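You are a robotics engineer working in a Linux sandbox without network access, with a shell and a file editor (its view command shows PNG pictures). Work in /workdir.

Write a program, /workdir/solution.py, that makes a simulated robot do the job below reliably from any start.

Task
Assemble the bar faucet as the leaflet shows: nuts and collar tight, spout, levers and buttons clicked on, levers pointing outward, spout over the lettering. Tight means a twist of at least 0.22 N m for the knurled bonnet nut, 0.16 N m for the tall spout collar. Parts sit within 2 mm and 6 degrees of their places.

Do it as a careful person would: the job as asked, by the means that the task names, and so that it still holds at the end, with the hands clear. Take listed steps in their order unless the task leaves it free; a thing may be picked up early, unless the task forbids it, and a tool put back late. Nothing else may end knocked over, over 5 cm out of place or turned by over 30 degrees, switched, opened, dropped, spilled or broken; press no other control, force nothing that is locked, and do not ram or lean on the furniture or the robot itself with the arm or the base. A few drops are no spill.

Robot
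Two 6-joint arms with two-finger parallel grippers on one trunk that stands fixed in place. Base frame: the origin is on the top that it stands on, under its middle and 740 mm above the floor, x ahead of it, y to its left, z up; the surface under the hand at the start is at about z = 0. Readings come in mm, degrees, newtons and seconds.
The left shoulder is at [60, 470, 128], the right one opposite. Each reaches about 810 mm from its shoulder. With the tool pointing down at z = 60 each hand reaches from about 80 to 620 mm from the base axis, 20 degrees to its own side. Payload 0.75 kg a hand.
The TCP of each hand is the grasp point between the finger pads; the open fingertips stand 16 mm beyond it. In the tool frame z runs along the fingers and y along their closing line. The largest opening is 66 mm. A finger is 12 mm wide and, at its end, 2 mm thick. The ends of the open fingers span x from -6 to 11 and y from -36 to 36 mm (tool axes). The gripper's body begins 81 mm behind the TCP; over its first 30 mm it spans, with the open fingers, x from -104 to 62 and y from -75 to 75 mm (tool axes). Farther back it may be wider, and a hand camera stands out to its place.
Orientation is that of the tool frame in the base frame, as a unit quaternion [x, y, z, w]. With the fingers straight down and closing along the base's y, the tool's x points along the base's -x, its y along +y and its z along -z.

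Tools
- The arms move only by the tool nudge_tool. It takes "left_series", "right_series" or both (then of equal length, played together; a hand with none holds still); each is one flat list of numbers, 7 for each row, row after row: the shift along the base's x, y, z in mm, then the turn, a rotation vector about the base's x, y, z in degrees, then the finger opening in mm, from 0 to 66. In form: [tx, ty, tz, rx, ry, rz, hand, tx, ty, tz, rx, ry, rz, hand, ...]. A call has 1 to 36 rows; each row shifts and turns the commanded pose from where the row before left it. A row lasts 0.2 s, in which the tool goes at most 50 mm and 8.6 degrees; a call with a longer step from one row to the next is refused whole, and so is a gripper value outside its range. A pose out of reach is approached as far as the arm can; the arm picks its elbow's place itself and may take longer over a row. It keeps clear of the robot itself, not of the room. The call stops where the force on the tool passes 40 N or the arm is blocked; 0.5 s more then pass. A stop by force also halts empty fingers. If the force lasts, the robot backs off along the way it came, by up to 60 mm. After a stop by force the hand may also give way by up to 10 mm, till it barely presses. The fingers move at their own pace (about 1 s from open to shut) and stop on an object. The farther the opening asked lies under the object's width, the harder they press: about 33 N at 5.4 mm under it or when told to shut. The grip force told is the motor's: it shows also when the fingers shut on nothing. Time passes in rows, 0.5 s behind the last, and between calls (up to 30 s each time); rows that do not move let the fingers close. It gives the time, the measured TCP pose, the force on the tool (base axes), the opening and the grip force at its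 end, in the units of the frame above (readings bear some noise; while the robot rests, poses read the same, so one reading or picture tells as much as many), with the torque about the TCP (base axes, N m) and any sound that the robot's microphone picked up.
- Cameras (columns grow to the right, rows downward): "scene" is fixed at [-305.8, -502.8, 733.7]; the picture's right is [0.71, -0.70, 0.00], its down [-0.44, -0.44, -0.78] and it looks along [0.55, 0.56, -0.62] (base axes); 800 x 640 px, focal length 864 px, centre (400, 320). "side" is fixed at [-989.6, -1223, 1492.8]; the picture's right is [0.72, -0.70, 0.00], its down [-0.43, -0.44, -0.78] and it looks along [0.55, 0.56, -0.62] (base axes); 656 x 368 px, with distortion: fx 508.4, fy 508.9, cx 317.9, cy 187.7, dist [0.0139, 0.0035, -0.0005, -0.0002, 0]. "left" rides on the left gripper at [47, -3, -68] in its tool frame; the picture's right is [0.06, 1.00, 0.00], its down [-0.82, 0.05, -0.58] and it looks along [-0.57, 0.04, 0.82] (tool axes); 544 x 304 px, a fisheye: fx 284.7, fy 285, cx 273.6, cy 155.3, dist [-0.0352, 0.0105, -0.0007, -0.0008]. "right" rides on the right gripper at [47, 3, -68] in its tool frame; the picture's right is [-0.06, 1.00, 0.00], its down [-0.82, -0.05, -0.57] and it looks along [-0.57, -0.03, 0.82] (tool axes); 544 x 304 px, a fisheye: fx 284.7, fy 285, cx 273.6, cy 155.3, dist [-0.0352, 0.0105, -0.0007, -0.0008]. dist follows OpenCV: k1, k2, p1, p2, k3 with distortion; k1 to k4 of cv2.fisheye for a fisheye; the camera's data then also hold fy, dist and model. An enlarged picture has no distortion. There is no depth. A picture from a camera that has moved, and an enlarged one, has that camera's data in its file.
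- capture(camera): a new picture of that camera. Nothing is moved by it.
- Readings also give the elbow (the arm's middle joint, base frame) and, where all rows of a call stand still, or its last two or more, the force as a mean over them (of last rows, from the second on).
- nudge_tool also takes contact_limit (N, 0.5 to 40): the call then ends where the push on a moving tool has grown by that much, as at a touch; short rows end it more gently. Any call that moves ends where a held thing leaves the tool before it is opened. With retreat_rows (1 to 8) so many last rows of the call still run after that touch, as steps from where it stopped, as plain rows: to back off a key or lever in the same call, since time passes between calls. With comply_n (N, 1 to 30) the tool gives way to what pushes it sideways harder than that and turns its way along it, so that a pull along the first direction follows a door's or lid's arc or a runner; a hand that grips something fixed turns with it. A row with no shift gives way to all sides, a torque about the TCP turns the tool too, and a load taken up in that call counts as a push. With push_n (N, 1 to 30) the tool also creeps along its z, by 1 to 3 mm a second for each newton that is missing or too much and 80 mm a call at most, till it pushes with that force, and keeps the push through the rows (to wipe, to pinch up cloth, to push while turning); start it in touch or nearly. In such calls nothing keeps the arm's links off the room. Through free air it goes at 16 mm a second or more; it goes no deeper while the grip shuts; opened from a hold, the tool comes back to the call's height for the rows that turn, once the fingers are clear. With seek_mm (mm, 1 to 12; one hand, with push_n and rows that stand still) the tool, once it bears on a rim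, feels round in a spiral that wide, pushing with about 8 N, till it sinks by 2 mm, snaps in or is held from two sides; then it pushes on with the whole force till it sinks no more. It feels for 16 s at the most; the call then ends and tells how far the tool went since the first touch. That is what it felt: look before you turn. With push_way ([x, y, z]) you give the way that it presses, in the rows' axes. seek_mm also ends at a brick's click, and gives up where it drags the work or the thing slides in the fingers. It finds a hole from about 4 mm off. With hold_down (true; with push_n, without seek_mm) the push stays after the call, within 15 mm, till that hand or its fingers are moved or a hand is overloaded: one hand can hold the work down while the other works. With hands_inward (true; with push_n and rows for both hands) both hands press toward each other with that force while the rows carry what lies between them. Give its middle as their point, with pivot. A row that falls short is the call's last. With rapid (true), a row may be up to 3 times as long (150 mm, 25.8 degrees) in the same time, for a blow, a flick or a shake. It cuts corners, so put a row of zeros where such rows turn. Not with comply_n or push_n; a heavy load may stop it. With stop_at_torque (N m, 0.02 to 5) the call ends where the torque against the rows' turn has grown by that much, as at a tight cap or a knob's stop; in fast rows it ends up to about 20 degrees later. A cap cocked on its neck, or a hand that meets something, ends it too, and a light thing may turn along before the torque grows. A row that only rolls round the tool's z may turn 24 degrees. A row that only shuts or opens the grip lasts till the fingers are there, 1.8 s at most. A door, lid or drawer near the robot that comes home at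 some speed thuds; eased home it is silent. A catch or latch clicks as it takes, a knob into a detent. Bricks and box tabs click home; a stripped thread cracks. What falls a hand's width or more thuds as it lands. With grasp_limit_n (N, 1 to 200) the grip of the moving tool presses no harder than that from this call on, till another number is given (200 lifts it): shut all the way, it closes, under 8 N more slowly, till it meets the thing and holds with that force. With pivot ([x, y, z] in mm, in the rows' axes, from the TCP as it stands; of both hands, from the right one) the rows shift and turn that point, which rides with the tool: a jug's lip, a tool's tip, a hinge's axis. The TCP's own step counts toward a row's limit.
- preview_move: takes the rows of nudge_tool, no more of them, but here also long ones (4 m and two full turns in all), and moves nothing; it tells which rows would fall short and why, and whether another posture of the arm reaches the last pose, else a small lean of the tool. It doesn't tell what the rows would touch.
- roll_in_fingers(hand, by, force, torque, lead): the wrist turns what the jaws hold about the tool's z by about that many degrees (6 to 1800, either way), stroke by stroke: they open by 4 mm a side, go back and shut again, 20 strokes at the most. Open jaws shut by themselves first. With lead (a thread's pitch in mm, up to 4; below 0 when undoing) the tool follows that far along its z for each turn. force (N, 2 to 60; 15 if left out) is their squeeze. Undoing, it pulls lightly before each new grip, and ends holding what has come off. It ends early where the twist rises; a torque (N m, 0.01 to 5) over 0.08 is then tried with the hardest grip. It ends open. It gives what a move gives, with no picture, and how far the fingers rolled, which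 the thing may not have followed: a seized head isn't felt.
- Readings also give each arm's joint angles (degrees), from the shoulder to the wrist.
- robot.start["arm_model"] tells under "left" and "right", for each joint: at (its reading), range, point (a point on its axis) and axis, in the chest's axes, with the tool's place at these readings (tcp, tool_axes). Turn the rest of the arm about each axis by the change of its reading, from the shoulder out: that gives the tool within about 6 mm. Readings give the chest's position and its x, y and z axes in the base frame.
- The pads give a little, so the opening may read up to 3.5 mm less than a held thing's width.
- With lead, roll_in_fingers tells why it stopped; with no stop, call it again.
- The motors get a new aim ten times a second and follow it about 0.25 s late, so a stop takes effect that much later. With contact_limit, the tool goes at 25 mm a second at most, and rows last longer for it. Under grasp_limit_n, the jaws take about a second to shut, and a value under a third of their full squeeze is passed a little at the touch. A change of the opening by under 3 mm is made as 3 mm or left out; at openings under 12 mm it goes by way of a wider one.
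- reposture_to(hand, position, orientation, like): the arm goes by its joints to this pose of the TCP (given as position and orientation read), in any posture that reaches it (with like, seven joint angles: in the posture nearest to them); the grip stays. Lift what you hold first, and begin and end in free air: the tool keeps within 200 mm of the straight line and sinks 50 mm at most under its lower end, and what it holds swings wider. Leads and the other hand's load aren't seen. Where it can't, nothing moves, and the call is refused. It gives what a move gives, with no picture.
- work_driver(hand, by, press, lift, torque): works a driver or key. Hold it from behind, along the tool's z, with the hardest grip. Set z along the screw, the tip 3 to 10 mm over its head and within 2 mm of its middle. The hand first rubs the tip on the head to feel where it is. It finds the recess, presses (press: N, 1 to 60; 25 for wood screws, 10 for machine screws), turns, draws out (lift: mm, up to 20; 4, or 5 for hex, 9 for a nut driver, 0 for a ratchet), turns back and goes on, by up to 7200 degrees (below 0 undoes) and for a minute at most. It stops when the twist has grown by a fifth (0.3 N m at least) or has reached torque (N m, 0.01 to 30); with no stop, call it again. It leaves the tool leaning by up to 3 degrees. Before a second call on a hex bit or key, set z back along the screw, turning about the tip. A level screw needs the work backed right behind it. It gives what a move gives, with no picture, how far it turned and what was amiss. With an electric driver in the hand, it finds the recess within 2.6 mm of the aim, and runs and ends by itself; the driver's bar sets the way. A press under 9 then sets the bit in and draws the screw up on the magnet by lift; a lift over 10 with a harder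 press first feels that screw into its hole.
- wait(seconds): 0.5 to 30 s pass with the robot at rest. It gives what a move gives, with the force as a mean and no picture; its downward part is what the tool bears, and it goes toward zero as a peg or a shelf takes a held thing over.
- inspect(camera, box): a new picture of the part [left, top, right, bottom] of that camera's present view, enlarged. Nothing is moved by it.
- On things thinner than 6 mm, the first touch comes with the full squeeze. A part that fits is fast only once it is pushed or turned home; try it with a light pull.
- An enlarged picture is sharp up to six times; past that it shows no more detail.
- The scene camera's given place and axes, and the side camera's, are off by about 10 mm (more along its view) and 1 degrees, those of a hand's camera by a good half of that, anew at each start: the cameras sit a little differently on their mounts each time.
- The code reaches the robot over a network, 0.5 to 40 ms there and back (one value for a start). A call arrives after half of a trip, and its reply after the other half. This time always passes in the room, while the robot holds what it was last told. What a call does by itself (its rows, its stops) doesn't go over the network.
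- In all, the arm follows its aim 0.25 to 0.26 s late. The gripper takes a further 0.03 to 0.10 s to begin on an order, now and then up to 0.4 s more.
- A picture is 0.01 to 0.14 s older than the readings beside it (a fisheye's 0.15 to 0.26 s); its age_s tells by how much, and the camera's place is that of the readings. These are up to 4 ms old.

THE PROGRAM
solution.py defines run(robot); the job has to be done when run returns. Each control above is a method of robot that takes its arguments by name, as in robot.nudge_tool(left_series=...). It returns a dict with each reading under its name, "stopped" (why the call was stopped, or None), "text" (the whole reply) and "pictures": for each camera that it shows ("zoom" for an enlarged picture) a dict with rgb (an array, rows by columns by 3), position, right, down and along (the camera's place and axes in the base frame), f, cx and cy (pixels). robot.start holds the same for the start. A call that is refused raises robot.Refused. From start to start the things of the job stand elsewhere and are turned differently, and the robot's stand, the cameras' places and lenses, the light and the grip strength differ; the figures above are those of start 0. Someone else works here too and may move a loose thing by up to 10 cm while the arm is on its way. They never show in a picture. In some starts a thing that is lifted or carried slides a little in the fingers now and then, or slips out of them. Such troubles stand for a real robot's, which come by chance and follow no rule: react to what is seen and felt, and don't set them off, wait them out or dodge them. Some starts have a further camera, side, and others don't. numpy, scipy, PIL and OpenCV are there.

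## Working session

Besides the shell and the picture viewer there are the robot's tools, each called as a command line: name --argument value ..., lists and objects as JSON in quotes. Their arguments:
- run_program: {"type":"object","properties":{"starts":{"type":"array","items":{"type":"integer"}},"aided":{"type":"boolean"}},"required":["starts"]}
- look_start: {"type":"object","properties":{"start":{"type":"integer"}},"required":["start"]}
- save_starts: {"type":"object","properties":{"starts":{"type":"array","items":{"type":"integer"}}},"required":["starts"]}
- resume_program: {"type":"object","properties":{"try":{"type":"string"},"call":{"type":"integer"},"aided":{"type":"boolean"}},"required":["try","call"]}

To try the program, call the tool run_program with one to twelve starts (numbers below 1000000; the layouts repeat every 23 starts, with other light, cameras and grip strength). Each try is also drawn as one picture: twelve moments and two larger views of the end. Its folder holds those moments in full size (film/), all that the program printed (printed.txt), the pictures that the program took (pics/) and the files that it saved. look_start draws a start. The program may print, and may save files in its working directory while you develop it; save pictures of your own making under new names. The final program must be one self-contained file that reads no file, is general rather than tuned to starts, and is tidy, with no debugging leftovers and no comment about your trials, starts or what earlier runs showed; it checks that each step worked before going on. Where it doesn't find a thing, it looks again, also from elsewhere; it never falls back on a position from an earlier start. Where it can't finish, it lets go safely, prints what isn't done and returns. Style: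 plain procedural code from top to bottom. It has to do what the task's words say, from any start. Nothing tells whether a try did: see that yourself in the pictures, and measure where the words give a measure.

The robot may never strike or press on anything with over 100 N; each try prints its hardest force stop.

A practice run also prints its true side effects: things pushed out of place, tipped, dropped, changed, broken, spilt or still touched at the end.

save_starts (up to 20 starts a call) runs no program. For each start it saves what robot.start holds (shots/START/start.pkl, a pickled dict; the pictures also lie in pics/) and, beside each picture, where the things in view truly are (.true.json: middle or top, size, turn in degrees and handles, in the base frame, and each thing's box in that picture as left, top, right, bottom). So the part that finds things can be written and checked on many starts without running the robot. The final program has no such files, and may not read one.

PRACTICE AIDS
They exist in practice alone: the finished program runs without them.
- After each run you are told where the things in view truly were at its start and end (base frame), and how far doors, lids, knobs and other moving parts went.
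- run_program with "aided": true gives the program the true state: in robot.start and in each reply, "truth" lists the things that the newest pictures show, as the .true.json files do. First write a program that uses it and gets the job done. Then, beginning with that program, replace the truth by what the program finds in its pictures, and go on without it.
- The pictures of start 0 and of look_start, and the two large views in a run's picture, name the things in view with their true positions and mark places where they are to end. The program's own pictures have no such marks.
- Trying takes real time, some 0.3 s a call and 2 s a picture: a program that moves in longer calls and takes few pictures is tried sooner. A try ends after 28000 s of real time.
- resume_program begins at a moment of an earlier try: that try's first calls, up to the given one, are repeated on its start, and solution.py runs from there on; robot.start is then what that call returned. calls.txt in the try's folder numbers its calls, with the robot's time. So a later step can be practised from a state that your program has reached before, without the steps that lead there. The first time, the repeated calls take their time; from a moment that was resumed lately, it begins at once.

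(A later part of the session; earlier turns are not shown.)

```bash
cd /workdir; cat src/65_survey.py
```

```text
# ---------------------------------------------------------------- surveying the table

BOARD_TOP = 10.0
BOARD_HALF = np.array([125.0, 110.0])
LEAFLET_HALF = np.array([20.0, 210.0])
LEAFLET_LEAN = 0.47
# The block that holds the spout: its place on the board, its half width and its top.
HOLDER = np.array([85.0, 70.0])
HOLDER_HALF = np.array([22.0, 22.0])
HOLDER_TOP = 54.0
HOLDER_TO_WALL = 942.0
BASE_PLATE_HALF = np.array([98.0, 41.0])
# Radius, first and last bearing of a sweep, and the hand's yaw against the bearing.
SWEEPS = [(360, 10, -80, -90), (400, -2, -90, 90), (320, 4, -86, -60)]
# The merit above which a reading of a part is not doubted.
SURE = 2.2
POST = make_model([ring(55, 60)], [post(55, 0, 120)])
ARM_BASE = make_model([ring(75, 90), ring(96, 12, count=100)], [post(75, 20, 90)])


def sweep_poses(arm, variant):
    """Tool poses along an arc around the arm's base from which its camera sees all that the arm can reach."""
    radius, first, last, yaw = SWEEPS[variant % len(SWEEPS)]
    return [pose((*(arm.pivots[0] + radius * about("z", bearing)[:, 0])[:2], 255), about("z", bearing + yaw * arm.outward) @ DOWN)
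            for bearing in np.linspace(first, last, 8) * arm.outward]


def mosaic(views, height):
    """The pictures laid out on one level plane, as colours relative to the table's."""
    total, weights = 0, 1e-3
    for view in views:
        image, seen = top_view(view, height)
        weight = (seen * np.exp(-((CELLS - view.pose[:2, 3]) ** 2).sum(2) / 170 ** 2))[..., None]
        total, weights = total + weight * (image - view.arm.table), weights + weight
    return total / weights


def rectangle(half, step=6.0):
    corners = np.c_[half * [[1, 1], [-1, 1], [-1, -1], [1, -1], [1, 1]], np.zeros(5)]
    return np.vstack([line(first, second, int(np.linalg.norm(second - first) / step)) for first, second in zip(corners, corners[1:])])


def table_colour(views):
    colours = []
    for view in views:
        image, seen = top_view(view, 0)
        colours.append(image[seen & (np.linalg.norm(CELLS - view.pose[:2, 3], axis=2) < 220)])
    colours = np.vstack(colours)
    return np.median(colours[colours[:, 1] < np.percentile(colours[:, 1], 60)], 0)


def map_furnishings(job, views):
    """Find the leaflet and the two boards; gives the boards."""
    image = mosaic(views, 0)
    foot = best_rectangle(np.clip(image[..., 2] - image[..., 0], 0, 0.3) * (image[..., 2] > 0.2), LEAFLET_HALF, 14, range(-30, 31))
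    job.leaflet = foot @ pose((-LEAFLET_HALF[0], 0, 0))
    lightness = np.clip(mosaic(views, BOARD_TOP)[..., 1], 0, 0.35) * on_open_table(job, np.insert(CELLS, 2, 0, 2))
    boards = []
    for side in (1, -1):
        guess = best_rectangle(lightness * (side * (CELLS[..., 1] - job.body[1, 3]) > 100), BOARD_HALF, 12, range(-90, 90, 2))
        guess = raised(guess, BOARD_TOP)
        found = refine(views, make_model([rectangle(BOARD_HALF)]), guess, guess, spread(2, 0.01, 0.01, 1))
        if found and found.score > 0.25:
            boards.append(Record(pose=found.pose, half=BOARD_HALF))
    face = [(LEAFLET_LEAN * z, y, z) for y in range(-214, 215, 8) for z in range(0, 275, 8)]
    feet = [pose(arm.pivots[0] * [1, 1, 0]) for arm in job.arms]
    job.fixtures = [apply(job.leaflet, face), surface(POST, pose())] + [surface(ARM_BASE, frame) for frame in feet]
    job.slabs = boards + [Record(pose=raised(frame, BOARD_TOP) @ pose(rotation=about("z", yaw)), half=BASE_PLATE_HALF)
                          for frame in feet for yaw in range(0, 180, 45)]
    return boards


def on_open_table(job, places):
    """Which places are clear of the leaflet, the post, the arms' bases and the table's ends."""
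    depth, side = np.moveaxis(apply(inverse(job.leaflet), places)[..., :2], -1, 0)
    result = ((depth < -3) | (abs(side) > 215)) & (np.hypot(places[..., 0], places[..., 1]) > 65)
    result &= abs(places[..., 1]) < 550
    for arm in job.arms:
        result &= np.linalg.norm(places[..., :2] - arm.pivots[0][:2], axis=-1) > 100
    return result


def find_spout(job, views, boards):
    """Look for the spout in its holder, which stands near a corner of one of the boards."""
    for yaw in (0, 40, -40, 80, -80, 120, -120, 180):
        fits = []
        for board, corner in product(boards, product((1, -1), repeat=2)):
            holder = board.pose @ pose((*HOLDER * corner, HOLDER_TOP - BOARD_TOP))
            guess = pose(holder[:3, 3], about("z", yaw))
            near = sorted(views, key=lambda view: len(edges_in_picture(view, MODELS["spout"], guess)[0]))[-3:]
            found = fit(near, MODELS["spout"], guess, spread(2.5, 1, 3, 12))
            if found and found.count > 100:
                fits.append((found.score, found.pose, holder))
        score, frame, holder = max(fits, key=lambda found: found[0], default=(0, None, None))
        if score > 0.25:
            job.slabs.append(Record(pose=holder, half=HOLDER_HALF))
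            job.loose.append(make_part("spout", frame, merit=np.inf))
            job.wall = np.clip(holder[1, 3] + HOLDER_TO_WALL, NEAREST_WALL, SIDE_LIMIT)
            return


def busy_places(job, view):
    """Places where a picture shows edges in all directions that nothing known accounts for, busiest first."""
    known = apply(inverse(view.pose), obstacles(job).data)
    known = known[known[:, 2] > 30]
    mask = cv2.dilate(view.mask, np.ones((5, 5)))
    for pixel, distance in zip(to_pixels(view, known), np.linalg.norm(known, axis=1)):
        cv2.circle(mask, (int(pixel[0]), int(pixel[1])), int(5 * view.focal[0] / distance), 255, -1)
    image, seen = top_view(Record(**{**vars(view), "mask": mask}), 18)
    seen = cv2.erode(np.uint8(seen & (np.linalg.norm(CELLS - view.pose[:2, 3], axis=2) < 0.8 * view.pose[2, 3])), np.ones((3, 3)))
    across, down = (cv2.Sobel(image, -1, order, 1 - order) * seen[..., None] for order in (1, 0))
    strength = np.sqrt((across ** 2 + down ** 2).sum(2))
    weight = np.clip(strength - 0.35, 0, 0.8) / (strength ** 2 + 1e-6)
    first, second, mixed = (cv2.GaussianBlur((one * other).sum(2) * weight, (0, 0), 4)
                            for one, other in ((across, across), (down, down), (across, down)))
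    busy = (first + second) / 2 - np.hypot((first - second) / 2, mixed)
    peaks = (busy == cv2.dilate(busy, np.ones((15, 15)))) & (busy > 0.1)
    places = np.insert(CELLS[peaks][np.argsort(-busy[peaks])], 2, 18, 1)
    return places[on_open_table(job, places)]


def tint_shares(view, points):
    """The shares of some points that a picture shows as black, brass, red and blue."""
    red, green, blue = (sample(view.image, project(view, points)) - view.arm.table).T
    redder, bluer = red - green, blue - green
    return {"black": np.mean((green < -0.3) & (bluer - redder > 0.2)), "brass": np.mean((bluer < -0.18) & (redder - bluer > 0.36)),
            "red": np.mean((redder > 0) & (redder + bluer > 0.2)), "blue": np.mean(bluer - redder > 0.85)}


def downhill(job, place, reach):
    """The way in which the floor steps down around a place; zero where it is level."""
    ways = ring(1, 0, count=24)[:, :3]
    heights = floor_at(job, place + ways * reach)
    return unit((heights.mean() - heights) @ ways)


def settled(job, kind_name, frame, eye):
    """The pose, moved along the line of sight until the part rests on the floor."""
    for _ in range(2):
        points = apply(frame, SKINS[kind_name])
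        sight = frame[:3, 3] - eye
        frame = pose(sight / sight[2] * (floor_at(job, points) - points[:, 2]).max()) @ frame
    return frame


def resting_ways(job, kind_name, place):
    """The rotations in which a part may have come to rest: on one of its faces, or leaning on a step."""
    spec = KINDS[kind_name]
    slope = np.cross(UP, downhill(job, place, spec.reach + 6))
    leans = [(0, roll) for roll in spec.rests] + [(lean, spec.rests[0]) for lean in spec.leans if slope.any()]
    return [turn(slope * lean * DEGREE) @ about("z", yaw) @ about("y", spec.droop * bool(roll % 180)) @ about("x", roll)
            for lean, roll in leans for yaw in (range(0, 360, spec.fineness) if roll % 180 or spec.yaws is not ANY_WAY else [0])]


def slide_into_place(view, kind_name, frame, reach):
    """Slide a part's outline over the picture; gives how well it matches at best, and the pose for that."""
    points, pixels, normals, slopes = edges_in_picture(view, MODELS[kind_name], frame)
    if len(points) < 25:
        return -np.inf, frame
    some = np.linspace(0, len(points) - 1, 50).astype(int)
    scale = project(view, frame[:3, 3] + np.eye(3)[:2]) - project(view, frame[:3, 3])
    shifts = np.mgrid[-reach:reach:1.3, -reach:reach:1.3].reshape(2, -1).T
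    nearness = closeness(view, np.float32(pixels[some]) + np.float32(shifts @ scale)[:, None], normals[some], abs(scale).max())
    return (nearness.max() - 0.3) * len(points) ** 0.5, pose((*shifts[nearness.argmax()], 0)) @ frame


def on_level_ground(job, part):
    return not downhill(job, middle_of(part), KINDS[part.kind].reach + 4).any()


def toppled(kind_name, frame):
    return abs(angle_between(frame[:3, 2], UP) - KINDS[kind_name].rests[0]) > 60


def reading(view, kind_name, guess, covariance):
    """The part of this kind that a picture shows near a guess, if its edges and its colour bear that out."""
    spec, found = KINDS[kind_name], fit([view], MODELS[kind_name], guess, covariance)
    if found is None:
        return None
    shares = tint_shares(view, apply(found.pose, spec.paint))
    tint = max(spec.tints or ("brass", "red", "blue"), key=shares.get)
    if (shares[tint] > spec.painted) != bool(spec.tints):
        return None
    merit = evidence(view, MODELS[kind_name], found.pose) - 0.5 * (180 in spec.rests and toppled(kind_name, found.pose))
    return make_part(kind_name, found.pose, tint if len(spec.tints) > 1 else None, merit)


def readings_as(job, view, place, kind_name):
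    """The likeliest ways in which a picture shows a part of one kind at a place."""
    spec, eye = KINDS[kind_name], view.pose[:3, 3]
    around = tint_shares(view, place + np.insert(np.mgrid[-24:25:2, -24:25:2].reshape(2, -1).T, 2, 0, 1))
    if spec.tints and max(around[tint] for tint in spec.tints) < 0.012:
        return []
    guesses = [slide_into_place(view, kind_name, settled(job, kind_name, pose(place, rotation) @ pose(-np.array(anchor)), eye), 17)
               for rotation in resting_ways(job, kind_name, place) for anchor in spec.anchors]
    guesses.sort(key=lambda guess: -guess[0])
    readings = []
    for merit, guess in guesses[:3] + [guess for guess in guesses[3:] if not toppled(kind_name, guess[1])][:1]:
        part = make_part(kind_name, settled(job, kind_name, guess, eye))
        if merit > 0.5:
            doubt = spread(1.5, 1, 1 if abs(guess[2, 2]) > 0.99 else 3, 5) if on_level_ground(job, part) else spread(2, 4, 7, 5)
            readings.append(reading(view, kind_name, part.pose, doubt))
    return readings


def identify(job, view, place, expected=None):
    """The part that a picture shows at a place, or None. The spout is looked for only when it is missing."""
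    names = [name for name in KINDS if name != "spout" or not any(part.kind == name for part in job.loose)]
    readings = [found for name in names for found in readings_as(job, view, place, name)]
    again = expected and reading(view, expected.kind, expected.pose, spread(3, 1.5, 2, 4))
    best = max(filter(None, [again, *readings]), key=lambda found: found.merit, default=None)
    return best if best and best.merit > (1.4 if again and best.kind == again.kind else 1.7) else None


def forget(job, part):
    job.loose = [other for other in job.loose if other is not part]


def lose(job, part, complaint):
    """Strike off a part that is not where it was thought to be, so that it is looked for around there."""
    forget(job, part)
    job.lost_at = middle_of(part)
    need(False, complaint)


def note(job, part):
    """Add a part to the loose ones, unless a surer reading already fills its place."""
    skin = cKDTree(apply(part.pose, SKINS[part.kind]))
    rivals = [other for other in job.loose if np.percentile(skin.query(apply(other.pose, SKINS[other.kind]))[0], 25) < 4]
    if all(other.merit < part.merit for other in rivals):
        for other in rivals:
            forget(job, other)
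        job.loose.append(part)


def scan(arm):
    """Look more closely at whatever in the camera's view is not yet known, and note the parts among it."""
    job, view, tried = arm.job, look(arm), []
    for _ in range(12):
        places = [place for place in busy_places(job, view) if all(np.linalg.norm(place - other) > 16 for other in tried)]
        if not places:
            break
        tried.append(places[0])
        part = identify(job, look(arm, places[0], 60), places[0])
        if part:
            note(job, part)


def survey(job):
    """Go over the whole table twice: for the boards, the leaflet and the spout, and then for the other parts."""
    views = []
    for arm in job.arms:
        make_way_for(arm)
        arm.opening = WIDE_OPEN
        for goal in sweep_poses(arm, job.surveys):
            travel(arm, goal)
            views.append(look(arm))
        arm.table = table_colour([view for view in views if view.arm is arm])
    job.loose = []
    find_spout(job, views, map_furnishings(job, views))
    for arm in job.arms[::-1]:
        make_way_for(arm)
        for goal in sweep_poses(arm, job.surveys)[::-1]:
            travel(arm, goal)
            scan(arm)
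    job.surveys += 1


def alike(things, like):
    return [thing for thing in things if (thing.kind, thing.colour) == (like.kind, like.colour)]


def candidates(job, spot):
    """The loose parts that would do for a spot, the surest and nearest first."""
    side = apply(job.body, (0, 4 * spot.y, 0))
    return sorted(alike(job.loose, spot), key=lambda part: (part.merit < SURE, np.linalg.norm(middle_of(part) - side)))


def wanted(job, like):
    """How many parts of this kind and colour are still to be mounted."""
    return sum(not spot.on for spot in alike(job.steps, like))


def weed(job):
    """Drop the doubtful readings of parts that the kit does not hold that many of."""
    for part in sorted(job.loose, key=lambda part: part.merit):
        if part.merit < SURE + 0.3 and len(alike(job.loose, part)) > wanted(job, part):
            forget(job, part)


def look_around(job, place, yaw):
    arm = nearest_arm(job, place)
    make_way_for(arm)
    arm.opening = WIDE_OPEN
    travel(arm, viewpoint(arm, place * [1, 1, 0] + 36 * UP, 255, yaw))
    scan(arm)


def find(job, spot):
    """The parts for a spot; a missing one is looked for around where it was lost, then all over the table."""
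    lost_at, job.lost_at = job.lost_at, None
    for yaw in RANDOM.uniform(-45, 45) + np.array([0, 120, -120, 60, -60]):
        if lost_at is not None and sum(part.merit > SURE for part in candidates(job, spot)) < wanted(job, spot):
            look_around(job, lost_at, yaw)
    if not candidates(job, spot):
        survey(job)
    weed(job)
    need(candidates(job, spot), f"no {spot.kind} is to be seen")
    return candidates(job, spot)
```

```bash
cd /workdir; cat src/70_handle.py
```

```text
# ---------------------------------------------------------------- picking up and setting down

STEEPEST = 58


def in_axes(rotation, covariance):
    both = np.kron(np.eye(2), rotation)
    return both @ covariance @ both.T


def sight_part(arm, part, covariance, earlier=()):
    """Look at a loose part and correct its pose; gives the picture."""
    view = look(arm, middle_of(part), KINDS[part.kind].reach + 22)
    found = fit([view], MODELS[part.kind], part.pose, covariance, 5, 0.45)
    if found is None or found.score < 0.3:
        lose(arm.job, part, f"the {part.kind} is no longer there")
    part.pose = refine([*earlier, view], MODELS[part.kind], found.pose, part.pose, covariance).pose
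    return view


def examine(arm, part):
    """Look at a loose part from close by, from two sides where it may be leaning, and at what lies around it."""
    job, reach = arm.job, KINDS[part.kind].reach
    make_way_for(arm)
    arm.opening = WIDE_OPEN
    travel(arm, viewpoint(arm, middle_of(part), 145 + reach))
    if part.kind == "spout":
        view = sight_part(arm, part, spread(5, 2, 3, 5))
    else:
        view = look(arm, middle_of(part), reach + 32)
        found = identify(job, view, part.pose[:3, 3], part)
        forget(job, part)
        if found:
            note(job, found)
        if not found or (found.kind, found.colour) != (part.kind, part.colour):
            lose(job, part, f"the {part.kind} is no longer there")
        part = found
    scan(arm)
    weed(job)
    if not on_level_ground(job, part):
        travel(arm, viewpoint(arm, middle_of(part), 145 + reach, heading(arm) + 120))
        sight, doubt = unit(part.pose[:3, 3] - view.pose[:3, 3]), spread(0.7, 0.7, 6, 5)
        doubt[:3, :3] += 7 ** 2 * np.outer(sight, sight)
        sight_part(arm, part, doubt, [view])
    return part


def fit_held(views, part, tool, slack):
    """Find a held part in pictures: nearly as it lay in the fingers, or else slid and swung between them. Gives its pose."""
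    guess, best, clearest = tool @ part.in_hand, None, 0
    for slide, swing, tries in ((2.5, 6, 6), (6, 20, 16)):
        doubt = in_axes(tool[:3, :3], np.diag(np.r_[slide, slack, slide, np.radians([1, swing, 2])] ** 2))
        doubt[3:, 3:] += np.outer(guess[:3, 2], guess[:3, 2]) * (swing * DEGREE) ** 2 * (part.kind == "spout")
        found = fit(views, MODELS[part.kind], guess, doubt, tries)
        if found and (found.score - 0.25) * found.count ** 0.5 > clearest:
            best, clearest = found.pose, (found.score - 0.19) * found.count ** 0.5
            if found.score > 0.45:
                break
    return best


def sight_held(arm):
    """Look how a part lies between the fingers; tells whether it was seen. The spout is too near the lens for that."""
    part = arm.held
    if part.kind == "spout":
        return False
    view = look(arm, apply(tool_pose(arm), part.in_hand[:3, 3]), KINDS[part.kind].reach + 22)
    found = fit_held([view], part, view.tool, 0.5)
    if found is not None:
        part.in_hand = inverse(view.tool) @ found
    return found is not None


def ease(arm, tree, goal, hand, offset):
    """The cost of going to a tool pose from some way off; infinite where there is no room."""
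    room, height = room_at(arm, tree, goal, hand)
    if room > 2 and height > 1.5:
        room = min(room, room_at(arm, tree, pose(offset) @ goal, hand)[0], 22)
        if room > 2:
            joints = joints_for(arm, pose(offset) @ goal) / DEGREE
            stretch = np.interp(joints[ELBOW], (26, 38, 50), (120, 3, 0)) + np.interp(joints[WRIST], (12, 25, 35), (25, 3, 0))
            return 150 / room + 0.04 * abs(joints[5]) + 0.05 * abs(joints[3]) + stretch
    return np.inf


def way_in(part, goal):
    """From where the hand comes to grip a part: from above, but to the spout from under its arch."""
    return -60 * goal[:3, 2] if part.kind == "spout" else 38 * UP


def grip_ways(kind_name, up):
    """The yaws of the grips on a part that has this side up, and their pitches, each with the height at which it is pinched."""
    spec, level = KINDS[kind_name], np.degrees(np.arctan2(up[1], up[0])) + np.array([0, 180])
    yaws, pitches, hold = spec.yaws, spec.pitches, spec.hold
    if kind_name == "spout":
        return yaws, [(pitch, hold) for pitch in pitches + (72, 90, 110) * bool(up[2] < 0.7)]
    if spec.yaws is ANY_WAY and up[2] < np.cos(10 * DEGREE):
        yaws, pitches = level, sorted({*pitches, *range(-180, 180, 15)})
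    elif kind_name == "lever" and up[2] < -0.7:
        yaws, pitches, hold = (-40, 40, 140, 220), (135, -135), 9
    elif kind_name == "lever" and up[2] < 0.7:
        yaws, pitches, hold = level, (40, -40, 50, -50), 9
    if kind_name == "cartridge":
        # Slanted fingers have to pass its flange.
        return yaws, [(pitch, np.interp(abs(pitch), (0, 30, 65, 90), (hold, 3.3, 3.8, 5.5))) for pitch in pitches if abs(pitch) <= 90]
    return yaws, [(pitch, hold * np.clip(2 * np.cos(pitch * DEGREE), -1, 1)) for pitch in pitches]


def grips(arm, part, frame, spare=20):
    """The grips that the arm has room for on a part that lies so, best first: tool poses in the part's axes.
    The fingers open by so much more than the part's width, and by less where it is tight."""
    spec, up = KINDS[part.kind], frame[2, :3]
    opening = min(spec.width + spare, WIDE_OPEN)
    tree, hand = obstacles(arm.job, but=part), hand_balls(opening)
    choices, own = [], cKDTree(SKINS[part.kind])
    for yaw, (pitch, hold), shift in product(*grip_ways(part.kind, up), spec.shifts):
        grip = pose((0, shift, hold), about("z", yaw) @ about("y", pitch) @ DOWN) @ pose(-spec.pinch)
        tips = apply(frame @ grip, hand[hand[:, 2] > 0, :3])
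        grip = pose(up * np.clip(2.5 - (tips[:, 2] - floor_at(arm.job, tips)).min(), 0, 2.5)) @ grip
        steepness = angle_between(-grip[:3, 2], up)
        if steepness < STEEPEST and (own.query(apply(grip, HAND_BALLS[:, :3]))[0] > HAND_BALLS[:, 3] + 8).all():
            cost = ease(arm, tree, frame @ grip, hand, way_in(part, frame @ grip)) + 0.5 * abs(pitch) + 0.2 * steepness
            cost += 0.015 * shift ** 2 + 40 * (abs(pitch) > STEEPEST) + (20 - spare)
            # A collar that the camera sees end-on does not show how it hangs in the fingers.
            cost += 15 * (part.kind == "collar" and angle_between(apply(grip, arm.mount[:3, 3]), UP) < 22)
            cost += 30 * sum(abs(twist_between(tried, frame @ grip) * np.repeat([1, 40], 3)).max() < 15 for tried in arm.job.tried_grips)
            choices.append(Record(cost=cost, pose=grip, slant=abs(pitch), opening=opening))
    choices = sorted((choice for choice in choices if choice.cost < np.inf), key=lambda choice: choice.cost)
    return choices if choices or spare < 20 else grips(arm, part, frame, 9)


def ways_down(arm, tree, frame, yaws, part, in_hand, over):
    """The costs and yaws at which a part, held so, can be brought down to the frame, best first."""
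    hand = hand_balls(KINDS[part.kind].width + 12)
    return sorted((ease(arm, tree, twisted(frame, np.eye(6)[5] * yaw * DEGREE) @ inverse(in_hand), hand, UP * over), yaw) for yaw in yaws)


def take_hold(arm, part, grip):
    """Come at a part, correcting its pose twice on the way, and shut the fingers on it."""
    spec, offset = KINDS[part.kind], way_in(part, part.pose @ grip.pose)
    arm.opening = grip.opening
    arm.job.tried_grips.append(part.pose @ grip.pose)
    travel(arm, pose(offset) @ part.pose @ grip.pose)
    first = sight_part(arm, part, spread(3, 1.5, 1.5, 3))
    lower(arm, pose(unit(offset) * (min(spec.half - spec.hold, 8) + 8)) @ part.pose @ grip.pose, spec.pinch, 2.5, unit(offset))
    sight_part(arm, part, spread(1.5, 1.2, 1.5, 2), [first])
    lower(arm, part.pose @ grip.pose, spec.pinch, 1.3, unit(offset))
    need(np.linalg.norm(miss(arm, part.pose @ grip.pose, spec.pinch)) < 5, f"the fingers cannot get at the {part.kind}")
    set_fingers(arm, 0, grasp_limit_n=spec.squeeze)
    part.home, part.in_hand = part.pose, inverse(tool_pose(arm)) @ part.pose
    part.in_hand[1, 3] -= apply(part.in_hand, apply(grip.pose, spec.pinch))[1]
    if abs(arm.width - spec.width + 1) > 4:
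        lose(arm.job, part, f"the fingers missed the {part.kind}")
    forget(arm.job, part)
    arm.held = part


def lift(arm):
    """Lift a part that was just gripped; a standing spout is drawn out along its stem."""
    if arm.held.kind == "spout" and arm.held.pose[2, 2] > 0.9:
        move(arm, pose(arm.held.pose[:3, 2] * 60) @ tool_pose(arm), 8)
    else:
        rise(arm, 35)
    sight_held(arm)


def draw_back(arm, distance):
    """Draw the empty hand back along its fingers."""
    goal = tool_pose(arm) @ pose((0, 0, -distance))
    if joints_for(arm, goal) is None:
        rise(arm, distance)
    else:
        move(arm, goal, 15)


def let_go(arm):
    """Open the fingers and leave; they are centred on the spout's tube first, so as not to drag it up."""
    part, arm.held, here = arm.held, None, tool_pose(arm)
    set_fingers(arm, arm.width + 13)
    if part.kind == "spout":
        lower(arm, here, np.zeros(3), 2.5, -here[:3, 2])
        draw_back(arm, 60)
    else:
        rise(arm, 60)


def way_to_rest(part, in_hand):
    """The rotation in which a part held so can be set down: upright, or else lying."""
    if part.kind == "spout":
        return about("x", np.copysign(90, -in_hand[2, 1]))
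    if angle_between(in_hand[:3, 2], -UP) < STEEPEST:
        return np.eye(3)
    rest = DOWN @ in_hand[:3, :3]
    lean = np.degrees(np.arctan2(rest[0, 2], rest[2, 2]))
    return about("y", np.copysign(90, lean) - lean) @ rest


def free_place(arm, part, in_hand, taker):
    """A pose on the bare table where a part held so can be stood upright, or else be laid ready for a better grip,
    within the reach of the arm that is to take it next; or None."""
    job, spec, rest = arm.job, KINDS[part.kind], way_to_rest(part, in_hand)
    tree, height = obstacles(job, but=part), -(SKINS[part.kind] @ rest[2]).min()
    if height > spec.reach:
        return None
    places = np.array([(x, y, height) for x in range(110, 460, 15) for y in range(-300, 301, 15)], float)
    room = tree.query(places)[0] - spec.reach
    for step in ring(spec.reach + 15, 0, count=8)[:, :3]:
        room -= 100 * (floor_at(job, places + step) > 0)
    span = np.max([np.hypot(*(places - other.pivots[0])[:, :2].T) for other in (arm, taker)], 0)
    merit = np.minimum(room, 55) - 0.5 * np.maximum(span - 500, 0) - 0.03 * np.linalg.norm(places - job.body[:3, 3], axis=1)
    for middle in places[np.argsort(-merit)[:60:4]]:
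        for cost, yaw in ways_down(arm, tree, pose(middle, rest), ANY_WAY[::2], part, in_hand @ pose(spec.middle), 30)[:8]:
            place = pose(middle, about("z", yaw) @ rest) @ inverse(pose(spec.middle))
            skin = apply(place, SKINS[part.kind])
            if cost < 30 and tree.query(skin)[0].min() > 15 and not floor_at(job, skin).any() and (rest[2, 2] == 1 or any(
                    then.slant < STEEPEST and then.cost < 55 for then in grips(taker, part, place))):
                return place
    return None


def set_down(arm, place):
    part, over = arm.held, 65 if arm.held.kind == "spout" else 28
    travel(arm, raised(place @ inverse(part.in_hand), over))
    sight_held(arm)
    lower(arm, raised(place @ inverse(part.in_hand), over - 18), part.in_hand[:3, 3], 1.5)
    lower(arm, raised(place @ inverse(part.in_hand), -0.5), part.in_hand[:3, 3], 4)
    part.pose = pose((*apply(tool_pose(arm), part.in_hand[:3, 3])[:2], place[2, 3]), place[:3, :3])
    let_go(arm)
    arm.job.loose.append(part)


def mounting_way(arm, spot, part, in_hand):
    """The cost and the yaw of mounting a part that is held so."""
    tree, frame = obstacles(arm.job, but=part, port=spot.y), arm.job.body @ pose((0, spot.y, spot.release))
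    return ways_down(arm, tree, frame, spot.yaws, part, in_hand, spot.entry - spot.release + 22)[0]


def handover_place(arm, part, in_hand, spot):
    """Where to set a part down so that the arm that is to mount it can grip it anew; or None.
    That is the arm nearest to its spot, or for a lying spout the arm of the side that it turns up."""
    side = np.copysign(200, -in_hand[2, 1]) if part.kind == "spout" else spot.y
    return free_place(arm, part, in_hand, nearest_arm(arm.job, apply(arm.job.body, (0, side, 0))))


def plan_for(job, part, spot, arms):
    """An arm and a grip with which the part can be mounted, or else also a place to stand it for a better grip; or None."""
    options = sorted(((grip, arm) for arm in arms for grip in grips(arm, part, part.pose)), key=lambda option: option[0].cost)
    direct = [Record(cost=grip.cost + mounting_way(arm, spot, part, inverse(grip.pose))[0], arm=arm, grip=grip, place=None)
              for grip, arm in [option for option in options if option[0].slant <= KINDS[part.kind].slant][:14]]
    direct = min((plan for plan in direct if plan.cost < np.inf), key=lambda plan: plan.cost, default=None)
    if direct and (direct.cost < 90 or part.kind == "spout"):
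        return direct
    for grip, arm in options[:6]:
        place = handover_place(arm, part, inverse(grip.pose), spot)
        if place is not None:
            return Record(arm=arm, grip=grip, place=place)
    return direct


def fetch(job, spot):
    """Get the part for a spot into a hand that can mount it."""
    for _ in range(5):
        parts = find(job, spot)
        for part in parts:
            plan = plan_for(job, part, spot, job.arms)
            if plan:
                break
        arm = plan.arm if plan else nearest_arm(job, middle_of(part))
        part = examine(arm, part)
        plan = plan_for(job, part, spot, [arm]) or plan_for(job, part, spot, job.arms)
        if not plan:
            lose(job, part, f"there is no room to grip the {part.kind}")
        if plan.arm is not arm:
            continue
        take_hold(arm, part, plan.grip)
        lift(arm)
        if plan.place is None and part.kind != "spout" and mounting_way(arm, spot, part, part.in_hand)[0] > 110:
            plan.place = handover_place(arm, part, part.in_hand, spot)
        if plan.place is None:
            return arm
        set_down(arm, plan.place)
    need(False, f"the {spot.kind} could not be brought into reach")
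```

```bash
cd /workdir; cat src/80_mount.py src/90_run.py
```

```text
# ---------------------------------------------------------------- mounting

THREAD_PITCH = 1.5
THREAD_TURN = 1080
# The twist to be read at the wrist: what the task asks for, the wrist's own friction and a margin.
TIGHT = {"nut": 0.38, "collar": 0.32}
FINGERTIP = np.array([3.5, 0, 15])
NUT_PINCH = np.array([0.5, 0, 12])


def assembly(job, but=None):
    return joined([BARE_BODY] + [placed(MODELS[spot.kind], spot.seat) for spot in job.steps
                                 if spot.on and spot is not but and spot.kind != "seal"])


def fit_body(job, view, guess, doubts=(spread(2, 1, 0.2, 1), spread(8, 1, 0.2, 3))):
    """The pose in which a picture shows the tap body with all that is on it, or None."""
    for doubt in doubts:
        found = fit([view], assembly(job), guess, doubt, 3, 0.45)
        if found and found.score > 0.38 and (found.score - 0.2) * found.count ** 0.5 > 2.4 and abs(found.pose[2, 3] - PORT_TOP) < 3:
            return found.pose
    return None


def mask_held(view, part):
    """Blank out what a held part hides; the cover's holes can be seen through."""
    frame, blank = view.tool @ part.in_hand, np.zeros_like(view.mask)
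    hides = blank.copy()
    for solid in MODELS[part.kind].rods:
        cover(hides, project(view, surface(make_model([np.zeros((0, 6))], [rod(solid.start, solid.end, solid.radius + 2)]), frame)))
    if part.kind == "cover":
        for port in (-1, 0, 1):
            top, bottom = (cover(blank.copy(), project(view, apply(frame, ring(13.6, z, port * PORT_SPACING)[:, :3]))) for z in (8, -8))
            hides &= ~(top & bottom)
    view.mask |= hides


def sight_body(arm):
    job = arm.job
    for _ in range(2):
        view = look(arm, apply(job.body, (0, 0, -10)), 120)
        if arm.held:
            mask_held(view, arm.held)
        body = fit_body(job, view, job.body)
        if body is not None:
            job.body = body
            return
    need(False, "the tap body is not where it was")


def sight_through_cover(arm):
    """Correct the body's pose by the little of it that shows around the held cover and through its holes."""
    view = look(arm, apply(arm.job.body, (0, 0, -10)), 120)
    mask_held(view, arm.held)
    found = fit([view], BARE_BODY, arm.job.body, spread(1.5, 0.5, 0.1, 0.5), 3)
    if found and found.score > 0.35 and found.count > 40:
        arm.job.body = found.pose


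def regain_body(arm):
    """Look for the tap body from above: where it was, or else wherever its light block shows."""
    job, views = arm.job, []
    make_way_for(arm)
    arm.opening = WIDE_OPEN
    for yaw in RANDOM.uniform(-60, 60) + np.array([0, 90, -90, 180]):
        travel(arm, viewpoint(arm, apply(job.body, (0, 0, -20)), 280, yaw))
        views.append(look(arm))
        guess = job.body
        if len(views) > 2:
            free = floor_at(job, np.insert(CELLS, 2, 0, 2).reshape(-1, 3), body=False).reshape(CELLS.shape[:2]) == 0
            lightness = np.clip(mosaic(views, PORT_TOP + BLOCK_TOP)[..., 1], 0, 0.35) * free
            lightness *= np.linalg.norm(CELLS - job.body[:2, 3], axis=2) < 240
            guess = raised(best_rectangle(lightness, BLOCK_HALF, 12, range(-60, 61, 2)), PORT_TOP)
        body = fit_body(job, look(arm, apply(guess, (0, 0, -10)), 140), guess, [spread(7, 1, 0.2, 3)])
        if body is not None:
            job.body = body
            return
    need(False, "the tap body was not found")


def held_at(arm):
    """The held part's pose in the tap body's axes."""
    return inverse(arm.job.body) @ tool_pose(arm) @ arm.held.in_hand


def goal_at(arm, spot, height):
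    """The tool pose that holds the part over its spot at this height."""
    return arm.job.body @ pose((0, spot.y, height), spot.seat[:3, :3]) @ inverse(arm.held.in_hand)


def foot(part):
    return apply(part.in_hand, (0, 0, -KINDS[part.kind].half))


def aim_at(arm, spot):
    """Choose how the held part is to be turned on its spot."""
    cost, yaw = mounting_way(arm, spot, arm.held, arm.held.in_hand)
    need(cost < np.inf, f"there is no room to mount the {spot.kind} as it is held")
    spot.seat = pose((0, spot.y, spot.release if spot.kind in TIGHT else spot.height), about("z", yaw))


def watch_spout(arm):
    """Look from the other hand, from two sides, how the held spout hangs over the tap body; tells whether it was seen."""
    job, viewer, views = arm.job, other_arm(arm), []
    place = apply(job.body, (-15, 0, 75))
    for yaw, lean in sorted(((30, 30), (-120, 20)), key=lambda way: abs(way[0] * viewer.outward - heading(viewer))):
        travel(viewer, vantage(viewer, place, 300, yaw * viewer.outward, lean))
        views.append(look(viewer, place, 150))
        body = fit_body(job, views[-1], job.body)
        if body is None:
            return False
        views[-1].pose = job.body @ inverse(body) @ views[-1].pose
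    found = fit_held(views, arm.held, tool_pose(arm), 1.5)
    if found is not None:
        arm.held.in_hand = inverse(tool_pose(arm)) @ found
    return found is not None


def sight_load(arm):
    need((watch_spout if arm.held.kind == "spout" else sight_held)(arm), f"the {arm.held.kind} is not seen between the fingers")


def bring_over(arm, spot):
    """Carry the held part to just over its spot, looking at both on the way down."""
    make_way_for(arm)
    travel(arm, goal_at(arm, spot, spot.entry + 22))
    if spot.kind != "cover":
        sight_body(arm)
    sight_load(arm)
    lower(arm, goal_at(arm, spot, spot.entry + 9), foot(arm.held), 2.5)
    sight_load(arm)
    if spot.kind == "cover":
        sight_through_cover(arm)
    lower(arm, goal_at(arm, spot, spot.entry + 3), foot(arm.held), 0.8)


def sink(arm, spot, step=7):
    """Go down in short steps till the part is where it is let go or is held up; tells whether it has gone on."""
    tips = apply(inverse(arm.held.in_hand), FINGERTIP + [[-5, 0, 0], [5, 0, 0]])[:, 2].min()
    release, now, stalls = max(spot.release, spot.rim - tips), held_at(arm)[2, 3], 0
    while now > release + 1 and stalls < 2:
        aim = max(release, now - step)
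        inch(arm, goal_at(arm, spot, aim), foot(arm.held))
        before, now = now, held_at(arm)[2, 3]
        stalls = stalls + 1 if before - now < 0.25 * (before - aim) else 0
    centred = np.hypot(*miss(arm, goal_at(arm, spot, now), foot(arm.held))[:2]) < 1
    return now < min(spot.release + 4, spot.entry - 1) or now < release + 1 and centred


def put_on(arm, spot):
    """Lower the held part onto its spot and let go; where it catches, lift it and aim anew."""
    job = arm.job
    job.clicked, spot.turned = False, 0
    aim_at(arm, spot)
    if spot.kind == "cover":
        travel(arm, pose(job.body[:3, 0] * -65) @ goal_at(arm, spot, spot.entry + 45))
        sight_body(arm)
    for _ in range(3):
        bring_over(arm, spot)
        if sink(arm, spot):
            return leave_on(arm, spot)
        rise(arm, spot.entry + 22 - held_at(arm)[2, 3])
        sight_load(arm)
        aim_at(arm, spot)
    need(False, f"the {spot.kind} does not go on")


def leave_on(arm, spot):
    """Let go of a part on its spot; the spout is pushed home first."""
    if spot.kind == "spout":
        press_home(arm)
    spot.on = True
    let_go(arm)


def take_again(job, spot, seen):
    """Grip a part where it is seen on its spot; gives the arm."""
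    part, spot.on = make_part(spot.kind, job.body @ seen, spot.colour), False
    options = [(grip, arm) for arm in job.arms for grip in grips(arm, part, part.pose) if grip.slant <= KINDS[spot.kind].slant]
    spot.on = True
    need(options, f"there is no room to grip the {spot.kind}")
    grip, arm = min(options, key=lambda option: option[0].cost)
    make_way_for(arm)
    take_hold(arm, part, grip)
    part.home = None
    return arm


def put_on_anew(arm, spot):
    spot.on = False
    lift(arm)
    put_on(arm, spot)


def turn_straight(arm, spot):
    """Turn a held lever or spout the right way on its spot."""
    arm.held.fitted = True
    move(arm, goal_at(arm, spot, held_at(arm)[2, 3]), 5)
    inch(arm, goal_at(arm, spot, held_at(arm)[2, 3]), foot(arm.held))
    leave_on(arm, spot)


def stand_over(job, spot, tip, height, opening):
    """Bring a point of the nearer hand, fingers down, to this height on a spot's axis; gives the arm."""
    arm = nearest_arm(job, apply(job.body, (0, spot.y, 0)))
    make_way_for(arm)
    tree, hand = obstacles(job, port=spot.y), hand_balls(opening)

    def goal(yaw, over):
        return pose(apply(job.body, (0, spot.y, height + over)), about("z", yaw) @ DOWN) @ pose(-tip)

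    yaw = min(range(-180, 180, 15), key=lambda yaw: ease(arm, tree, goal(yaw, 0), hand, UP * 45) + 0.02 * abs(yaw - heading(arm)))
    arm.opening = opening
    travel(arm, goal(yaw, 45))
    sight_body(arm)
    lower(arm, goal(yaw, 0), tip, 1.5)
    return arm


def wound(arm):
    """How far the wrist has rolled clockwise, in degrees."""
    return arm.joints[5] / DEGREE * np.sign(arm.axes[5] @ arm.home[:3, 2])


def twist(arm):
    """The torque with which the wrist turns its load clockwise."""
    return -arm.torques[5] * np.sign(arm.axes[5] @ arm.home[:3, 2])


def regrip(arm, spot):
    """Wind the wrist back with the fingers open and take hold of the nut or the collar."""
    spec = KINDS[spot.kind]
    roll(arm, -160 - wound(arm), 22)
    sight_body(arm)
    for _ in range(4):
        goal = pose(apply(arm.job.body @ spot.seat, (0, 0, spec.hold)), about("z", heading(arm)) @ DOWN) @ pose(-NUT_PINCH)
        error = miss(arm, goal, NUT_PINCH)
        if np.hypot(*error[:2]) < 1 and abs(error[2]) < 3 and angle_between(tool_pose(arm)[:3, 2], -UP) < 1.2:
            break
        inch(arm, goal, NUT_PINCH)
    set_fingers(arm, 0, grasp_limit_n=200)
    need(abs(arm.width - spec.width + 1) < 3, f"the fingers missed the {spot.kind}")


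def stroke(arm, spot):
    """Turn the nut or the collar as far as the wrist goes, slowly near its seat; tells whether it came tight."""
    start, stopped, target, tight = wound(arm), False, TIGHT[spot.kind], False
    if spot.turned < THREAD_TURN - 70:
        stopped = roll(arm, min(165 - start, THREAD_TURN - 60 - spot.turned), 12, stop_at_torque=0.2)["stopped"]
    if not stopped and wound(arm) < 130:
        stopped = roll(arm, 135 - wound(arm), 3, stop_at_torque=0.1)["stopped"]
    if stopped:
        bear_down(arm, 10)
        count = 0
        while count < 2 and wound(arm) < 166 and twist(arm) < target + 0.2:
            roll(arm, 1.2, 8)
            count = count + 1 if twist(arm) > target else 0
        tight = twist(arm) > target
        roll(arm, -1, 8)
    spot.turned += wound(arm) - start
    spot.seat[2, 3] = spot.height + THREAD_PITCH * max(THREAD_TURN - spot.turned, 0) / 360
    return tight


def screw_down(job, spot):
    """Turn a nut or the collar down its thread, stroke by stroke, and then tight; the hand leans on it to keep the body still."""
    spec = KINDS[spot.kind]
    arm = stand_over(job, spot, NUT_PINCH, spot.seat[2, 3] + spec.hold, spec.width + 13)
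    for _ in range(7):
        regrip(arm, spot)
        bear_down(arm, 10)
        tight = stroke(arm, spot)
        bear_down(arm, 0)
        set_fingers(arm, spec.width + 13)
        if tight:
            break
    rise(arm, 60)
    need(tight, f"the {spot.kind} does not come tight")
    spot.tight, spot.seat[2, 3] = True, spot.height
    return arm


def press_home(arm):
    """Push down ever harder till the part is heard to snap in."""
    for force in (10, 15, 20, 24, 27, 27):
        if not arm.job.clicked:
            bear_down(arm, force)
    bear_down(arm, 0)


def click_on(job, spot):
    """Press a lever or a button home with the shut fingertips; on a lever they bear in its hollow."""
    arm = stand_over(job, spot, FINGERTIP, spot.height + (10 if spot.kind == "lever" else 7), 0)
    press_home(arm)
    rise(arm, 60)
    set_fingers(arm, WIDE_OPEN)
    return arm


def check_seal(arm, spot):
    """A seal shows black in its bore, and the rim of its hole tells how deep it lies."""
    job = arm.job
    view = look(arm, apply(job.body, (0, spot.y, -8)), 25)
    eye = apply(inverse(job.body), view.pose[:3, 3]) - [0, spot.y, 0]
    away = np.degrees(np.arctan2(-eye[1], -eye[0]))
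    top = ring(5.5, spot.height + 5.3, spot.y, arc=(away - 90, away + 90))
    if tint_shares(view, apply(job.body, top[:, :3]))["black"] < 0.5:
        return None
    hole = make_model([ring(3, 5.3, count=20)])
    guesses = [job.body @ pose((0, spot.y, height)) for height in np.arange(spot.height, 7, 3)]
    fits = [refine([view], hole, guess, guess, spread(0.4, 1.5, 0.5, 0.1)) for guess in guesses]
    merits = [found.merit if found else 0 for found in fits]
    if max(merits[2:]) > max(*merits[:2], 35):
        rise(stand_over(job, spot, FINGERTIP, -4, 0), 60)
        need(False, "the seal had to be pushed down")
    return spot.seat


def check_part(arm, spot):
    """The pose, in the body's axes, in which a part shows on its spot or askew over it; or None."""
    job, spec = arm.job, KINDS[spot.kind]
    seat = job.body @ spot.seat
    others = placed(assembly(job, but=spot), inverse(spot.seat)).rods
    model = make_model([MODELS[spot.kind].edges], MODELS[spot.kind].rods + [rod(r.start, r.end, r.radius, False) for r in others])
    view = look(arm, apply(seat, spec.middle), spec.reach + 25)
    found = fit([view], model, seat, spread(0.7, 2, 1, 4), 4, 0.5)
    if not found or found.score < 0.38:
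        found = fit([view], model, raised(seat, (spot.entry - spot.height) / 2), spread(4, 12, 8, 15), 16, 0.55)
        if not found or evidence(view, model, found.pose) < 1.7:
            return None
    seen = inverse(job.body) @ found.pose
    return seen if seen[2, 3] > spot.height - 2.8 else None


def seated(spot, seen):
    if seen is None:
        return False
    shift = seen[:3, 3] - spot.seat[:3, 3]
    return np.hypot(*shift[:2]) < 2.5 and abs(shift[2]) < 4 and angle_between(seen[:3, 2], UP) < 5


def check(job, spot, arm):
    """Look at the part on a spot from where the given hand is, and from new sides unless it looks right; gives its pose or None."""
    place, yaw = apply(job.body @ spot.seat, KINDS[spot.kind].middle), RANDOM.uniform(-30, 30)
    for side in (None, -50, 50)[arm is None or spot.kind in ("cover", "spout"):]:
        if side is not None:
            arm = arm or nearest_arm(job, place)
            make_way_for(arm)
            arm.opening = WIDE_OPEN
            travel(arm, viewpoint(arm, place, 140 + KINDS[spot.kind].reach, yaw + side))
        sight_body(arm)
        seen = check_seal(arm, spot) if spot.kind == "seal" else check_part(arm, spot)
        if seated(spot, seen):
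            break
    return seen

# ---------------------------------------------------------------- the job

ATTEMPTS = 12


def set_up(job):
    """Calibrate both arms on the tap body, and survey the table."""
    seen = []
    for arm in job.arms:
        make_way_for(arm)
        seen.append(calibrate(arm))
    agreed = np.mean(seen, 0)
    job.body = body_at(*agreed)
    for arm, body in zip(job.arms, seen):
        rebase(arm, body, agreed)
    survey(job)


def carry_out(job, spot):
    """Put a part on its spot, set it straight and make it fast, looking at it after each of these."""
    arm = next((arm for arm in job.arms if arm.held), None)
    if not spot.on:
        arm = arm or fetch(job, spot)
        put_on(arm, spot)
    for _ in range(6):
        seen = check(job, spot, arm)
        askew = seated(spot, seen) and spot.kind in ("lever", "spout") and angle_between(seen[:3, 0], spot.seat[:3, 0]) > 3.5
        fast = spot.tight if spot.kind in TIGHT else job.clicked
        if fast and not askew or seated(spot, seen) and spot.kind in ("cover", "seal", "cartridge"):
            return
        if seen is None:
            spot.on, job.lost_at = False, apply(job.body, spot.seat[:3, 3])
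            need(False, f"the {spot.kind} is not on its spot")
        if not seated(spot, seen):
            arm = take_again(job, spot, seen)
            put_on_anew(arm, spot)
        elif askew or spot.kind == "spout":
            arm = take_again(job, spot, seen)
            turn_straight(arm, spot)
        else:
            arm = screw_down(job, spot) if spot.kind in TIGHT else click_on(job, spot)
    need(False, f"the {spot.kind} does not come home")


def free_hand(arm):
    """Take a hand up and out of the work; only a loose part comes along."""
    if arm.held and arm.held.fitted:
        arm.held = None
    if tool_pose(arm)[2, 3] > 200:
        return
    if arm.held:
        rise(arm, 60)
    else:
        if arm.opening < arm.width - 3:
            set_fingers(arm, arm.width + 13)
        draw_back(arm, 55)


def put_away(arm):
    """Set down what a hand holds: where it was picked up, or else on the bare table."""
    part, place = arm.held, arm.held.home
    make_way_for(arm)
    sight_held(arm)
    if place is None or part.kind != "spout" and ways_down(arm, obstacles(arm.job), place, [0], part, part.in_hand, 30)[0][0] == np.inf:
        place = free_place(arm, part, part.in_hand, arm)
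    need(place is not None or part.home is not None, f"there is no room to set down the {part.kind}")
    set_down(arm, part.home if place is None else place)


def recover(job, spot):
    """After a mishap: free the hands, find the tap body again and set down what is held, but for the spout."""
    if job.dropped_at is not None and spot.seat is not None:
        spot.on |= np.hypot(*(job.dropped_at - apply(job.body, spot.seat[:3, 3]))[:2]) < 20
    job.dropped_at = None
    for arm in job.arms:
        free_hand(arm)
    regain_body(min(job.arms, key=lambda arm: (arm.held is not None, np.linalg.norm(tool_pose(arm)[:3, 3] - job.body[:3, 3]))))
    for arm in job.arms:
        if arm.held and arm.held.kind != "spout":
            put_away(arm)


def finish(job):
    """Leave both hands empty, open and clear of the work."""
    for arm in job.arms:
        free_hand(arm)
        if arm.held:
            put_away(arm)
        park(arm)
        set_fingers(arm, WIDE_OPEN)


def succeeds(action, *arguments):
    try:
        action(*arguments)
    except Exception as trouble:
        print(f"Trouble: {trouble}")
        return False
    return True


def assemble(job):
    """Take the leaflet's steps in their order, as far as they succeed."""
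    for spot in job.steps:
        for _ in range(ATTEMPTS):
            spot.done = spot.done or succeeds(carry_out, job, spot)
            if not spot.done:
                any(succeeds(recover, job, spot) for _ in range(3))
        if not spot.done:
            return


def run(robot):
    job = Record(robot=robot, steps=leaflet_steps(), body=body_at(290, 0, 0), wall=NEAREST_WALL, loose=[], slabs=[], fixtures=[],
                 tried_grips=[], lost_at=None, dropped_at=None, clicked=False, surveys=0)
    job.arms = [make_arm(job, side) for side in ("left", "right")]
    if any(succeeds(set_up, job) for _ in range(2)):
        assemble(job)
    any(succeeds(finish, job) for _ in range(3))
    undone = [spot.name for spot in job.steps if not spot.done]
    print("Not done: " + ", ".join(undone) + "." if undone else "The faucet is assembled.")
```

```bash
cd /workdir; cat lg; cat dev/xdrop.py; ls runs/041_start101; grep -n -i "trouble\|drop\|heard" runs/041_start101/log.txt | cut -c1-220 | head -60
```

```text
#!/bin/bash
# ./lg run first last : the trace between two calls, without routine lines
awk -v a=$2 -v b=$3 '{n=substr($1,2)+0; if($1!~/^#/) n=last; last=n; if(n>=a&&n<=b) print}' /workdir/runs/$1/log.txt | grep -v -E "identify at.*None|-> find [0-9]| lift | fetch |bring_over (left|right)|leave_on|put_on" | sed -e 's/  */ /g; s/\[ /[/g; s/ cpu 0\.[0-9]//' | cut -c1-${4:-170}

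# ======== practice only: drop parts on purpose
MAX_TROUBLES=30
_k=int(os.getcwd().rsplit('start',1)[1]); _r=np.random.default_rng(_k)
_others=['cover','seal','cartridge','nut','collar','lever','button']
DROPS={('spout',('lift','bring_over','bring_over','bring_over')[_k%4]):_r.uniform(.45,1) if _k%4==0 else _r.uniform(.1,.6)}
for _j in (0,3): DROPS[(_others[(_k+_j)%7],('lift','bring_over')[(_k//7+_j)%2])]=_r.uniform(.2,.95)
_follow=follow
def follow(arm,path,rest=3):
    key=arm.held and (arm.held.kind,LOG.stack[-1].replace('put_on','bring_over'))
    if key in DROPS and len(path)>3:
        _follow(arm,path[:max(1,int(DROPS.pop(key)*len(path)))],0)
        say('INJECT',key,tool_pose(arm)[:3,3]); print('inject',key,tool_pose(arm)[:3,3].round())
        call(arm.job,'nudge_tool',**{arm.side+'_series':([0.]*6+[min(arm.width+14,66.)])*3})
        call(arm.job,'nudge_tool',**{arm.side+'_series':([0.]*6+[0.])*2})
        lost,arm.held=arm.held,None
        arm.job.lost_at=arm.job.dropped_at=apply(tool_pose(arm),lost.in_hand[:3,3])
        need(False,'the %s slipped out of the fingers (w %.1f)'%(lost.kind,arm.width))
    return _follow(arm,path,rest)
calls.txt
film
film.png
log.pkl
log.txt
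pics
printed.txt
solution.py
90:#184 v117  TROUBLE there is no room to mount the cover as it is held @ carry_out/put_on/aim_at
328:#438 v202  TROUBLE the nut slipped out of the fingers (w 33.0) @ carry_out/fetch/lift/rise/follow
581:#823 v297     !! heard: snap
625:#874 v312     !! heard: snap
671:#926 v330  TROUBLE the button slipped out of the fingers (w 0.0) @ carry_out/put_on/bring_over/travel/follow
777:#1066 v364  TROUBLE the button does not come home @ carry_out
860:#1172 v384  TROUBLE the button does not come home @ carry_out
939:#1278 v404  TROUBLE the button does not come home @ carry_out
1017:#1383 v424  TROUBLE the button does not come home @ carry_out
1095:#1486 v444  TROUBLE the button does not come home @ carry_out
1171:#1590 v464  TROUBLE the button does not come home @ carry_out
1253:#1694 v484  TROUBLE the button does not come home @ carry_out
1331:#1801 v504  TROUBLE the button does not come home @ carry_out
1411:#1905 v524  TROUBLE the button does not come home @ carry_out
1490:#2010 v544  TROUBLE the button does not come home @ carry_out
1569:#2114 v564  TROUBLE the button does not come home @ carry_out
```

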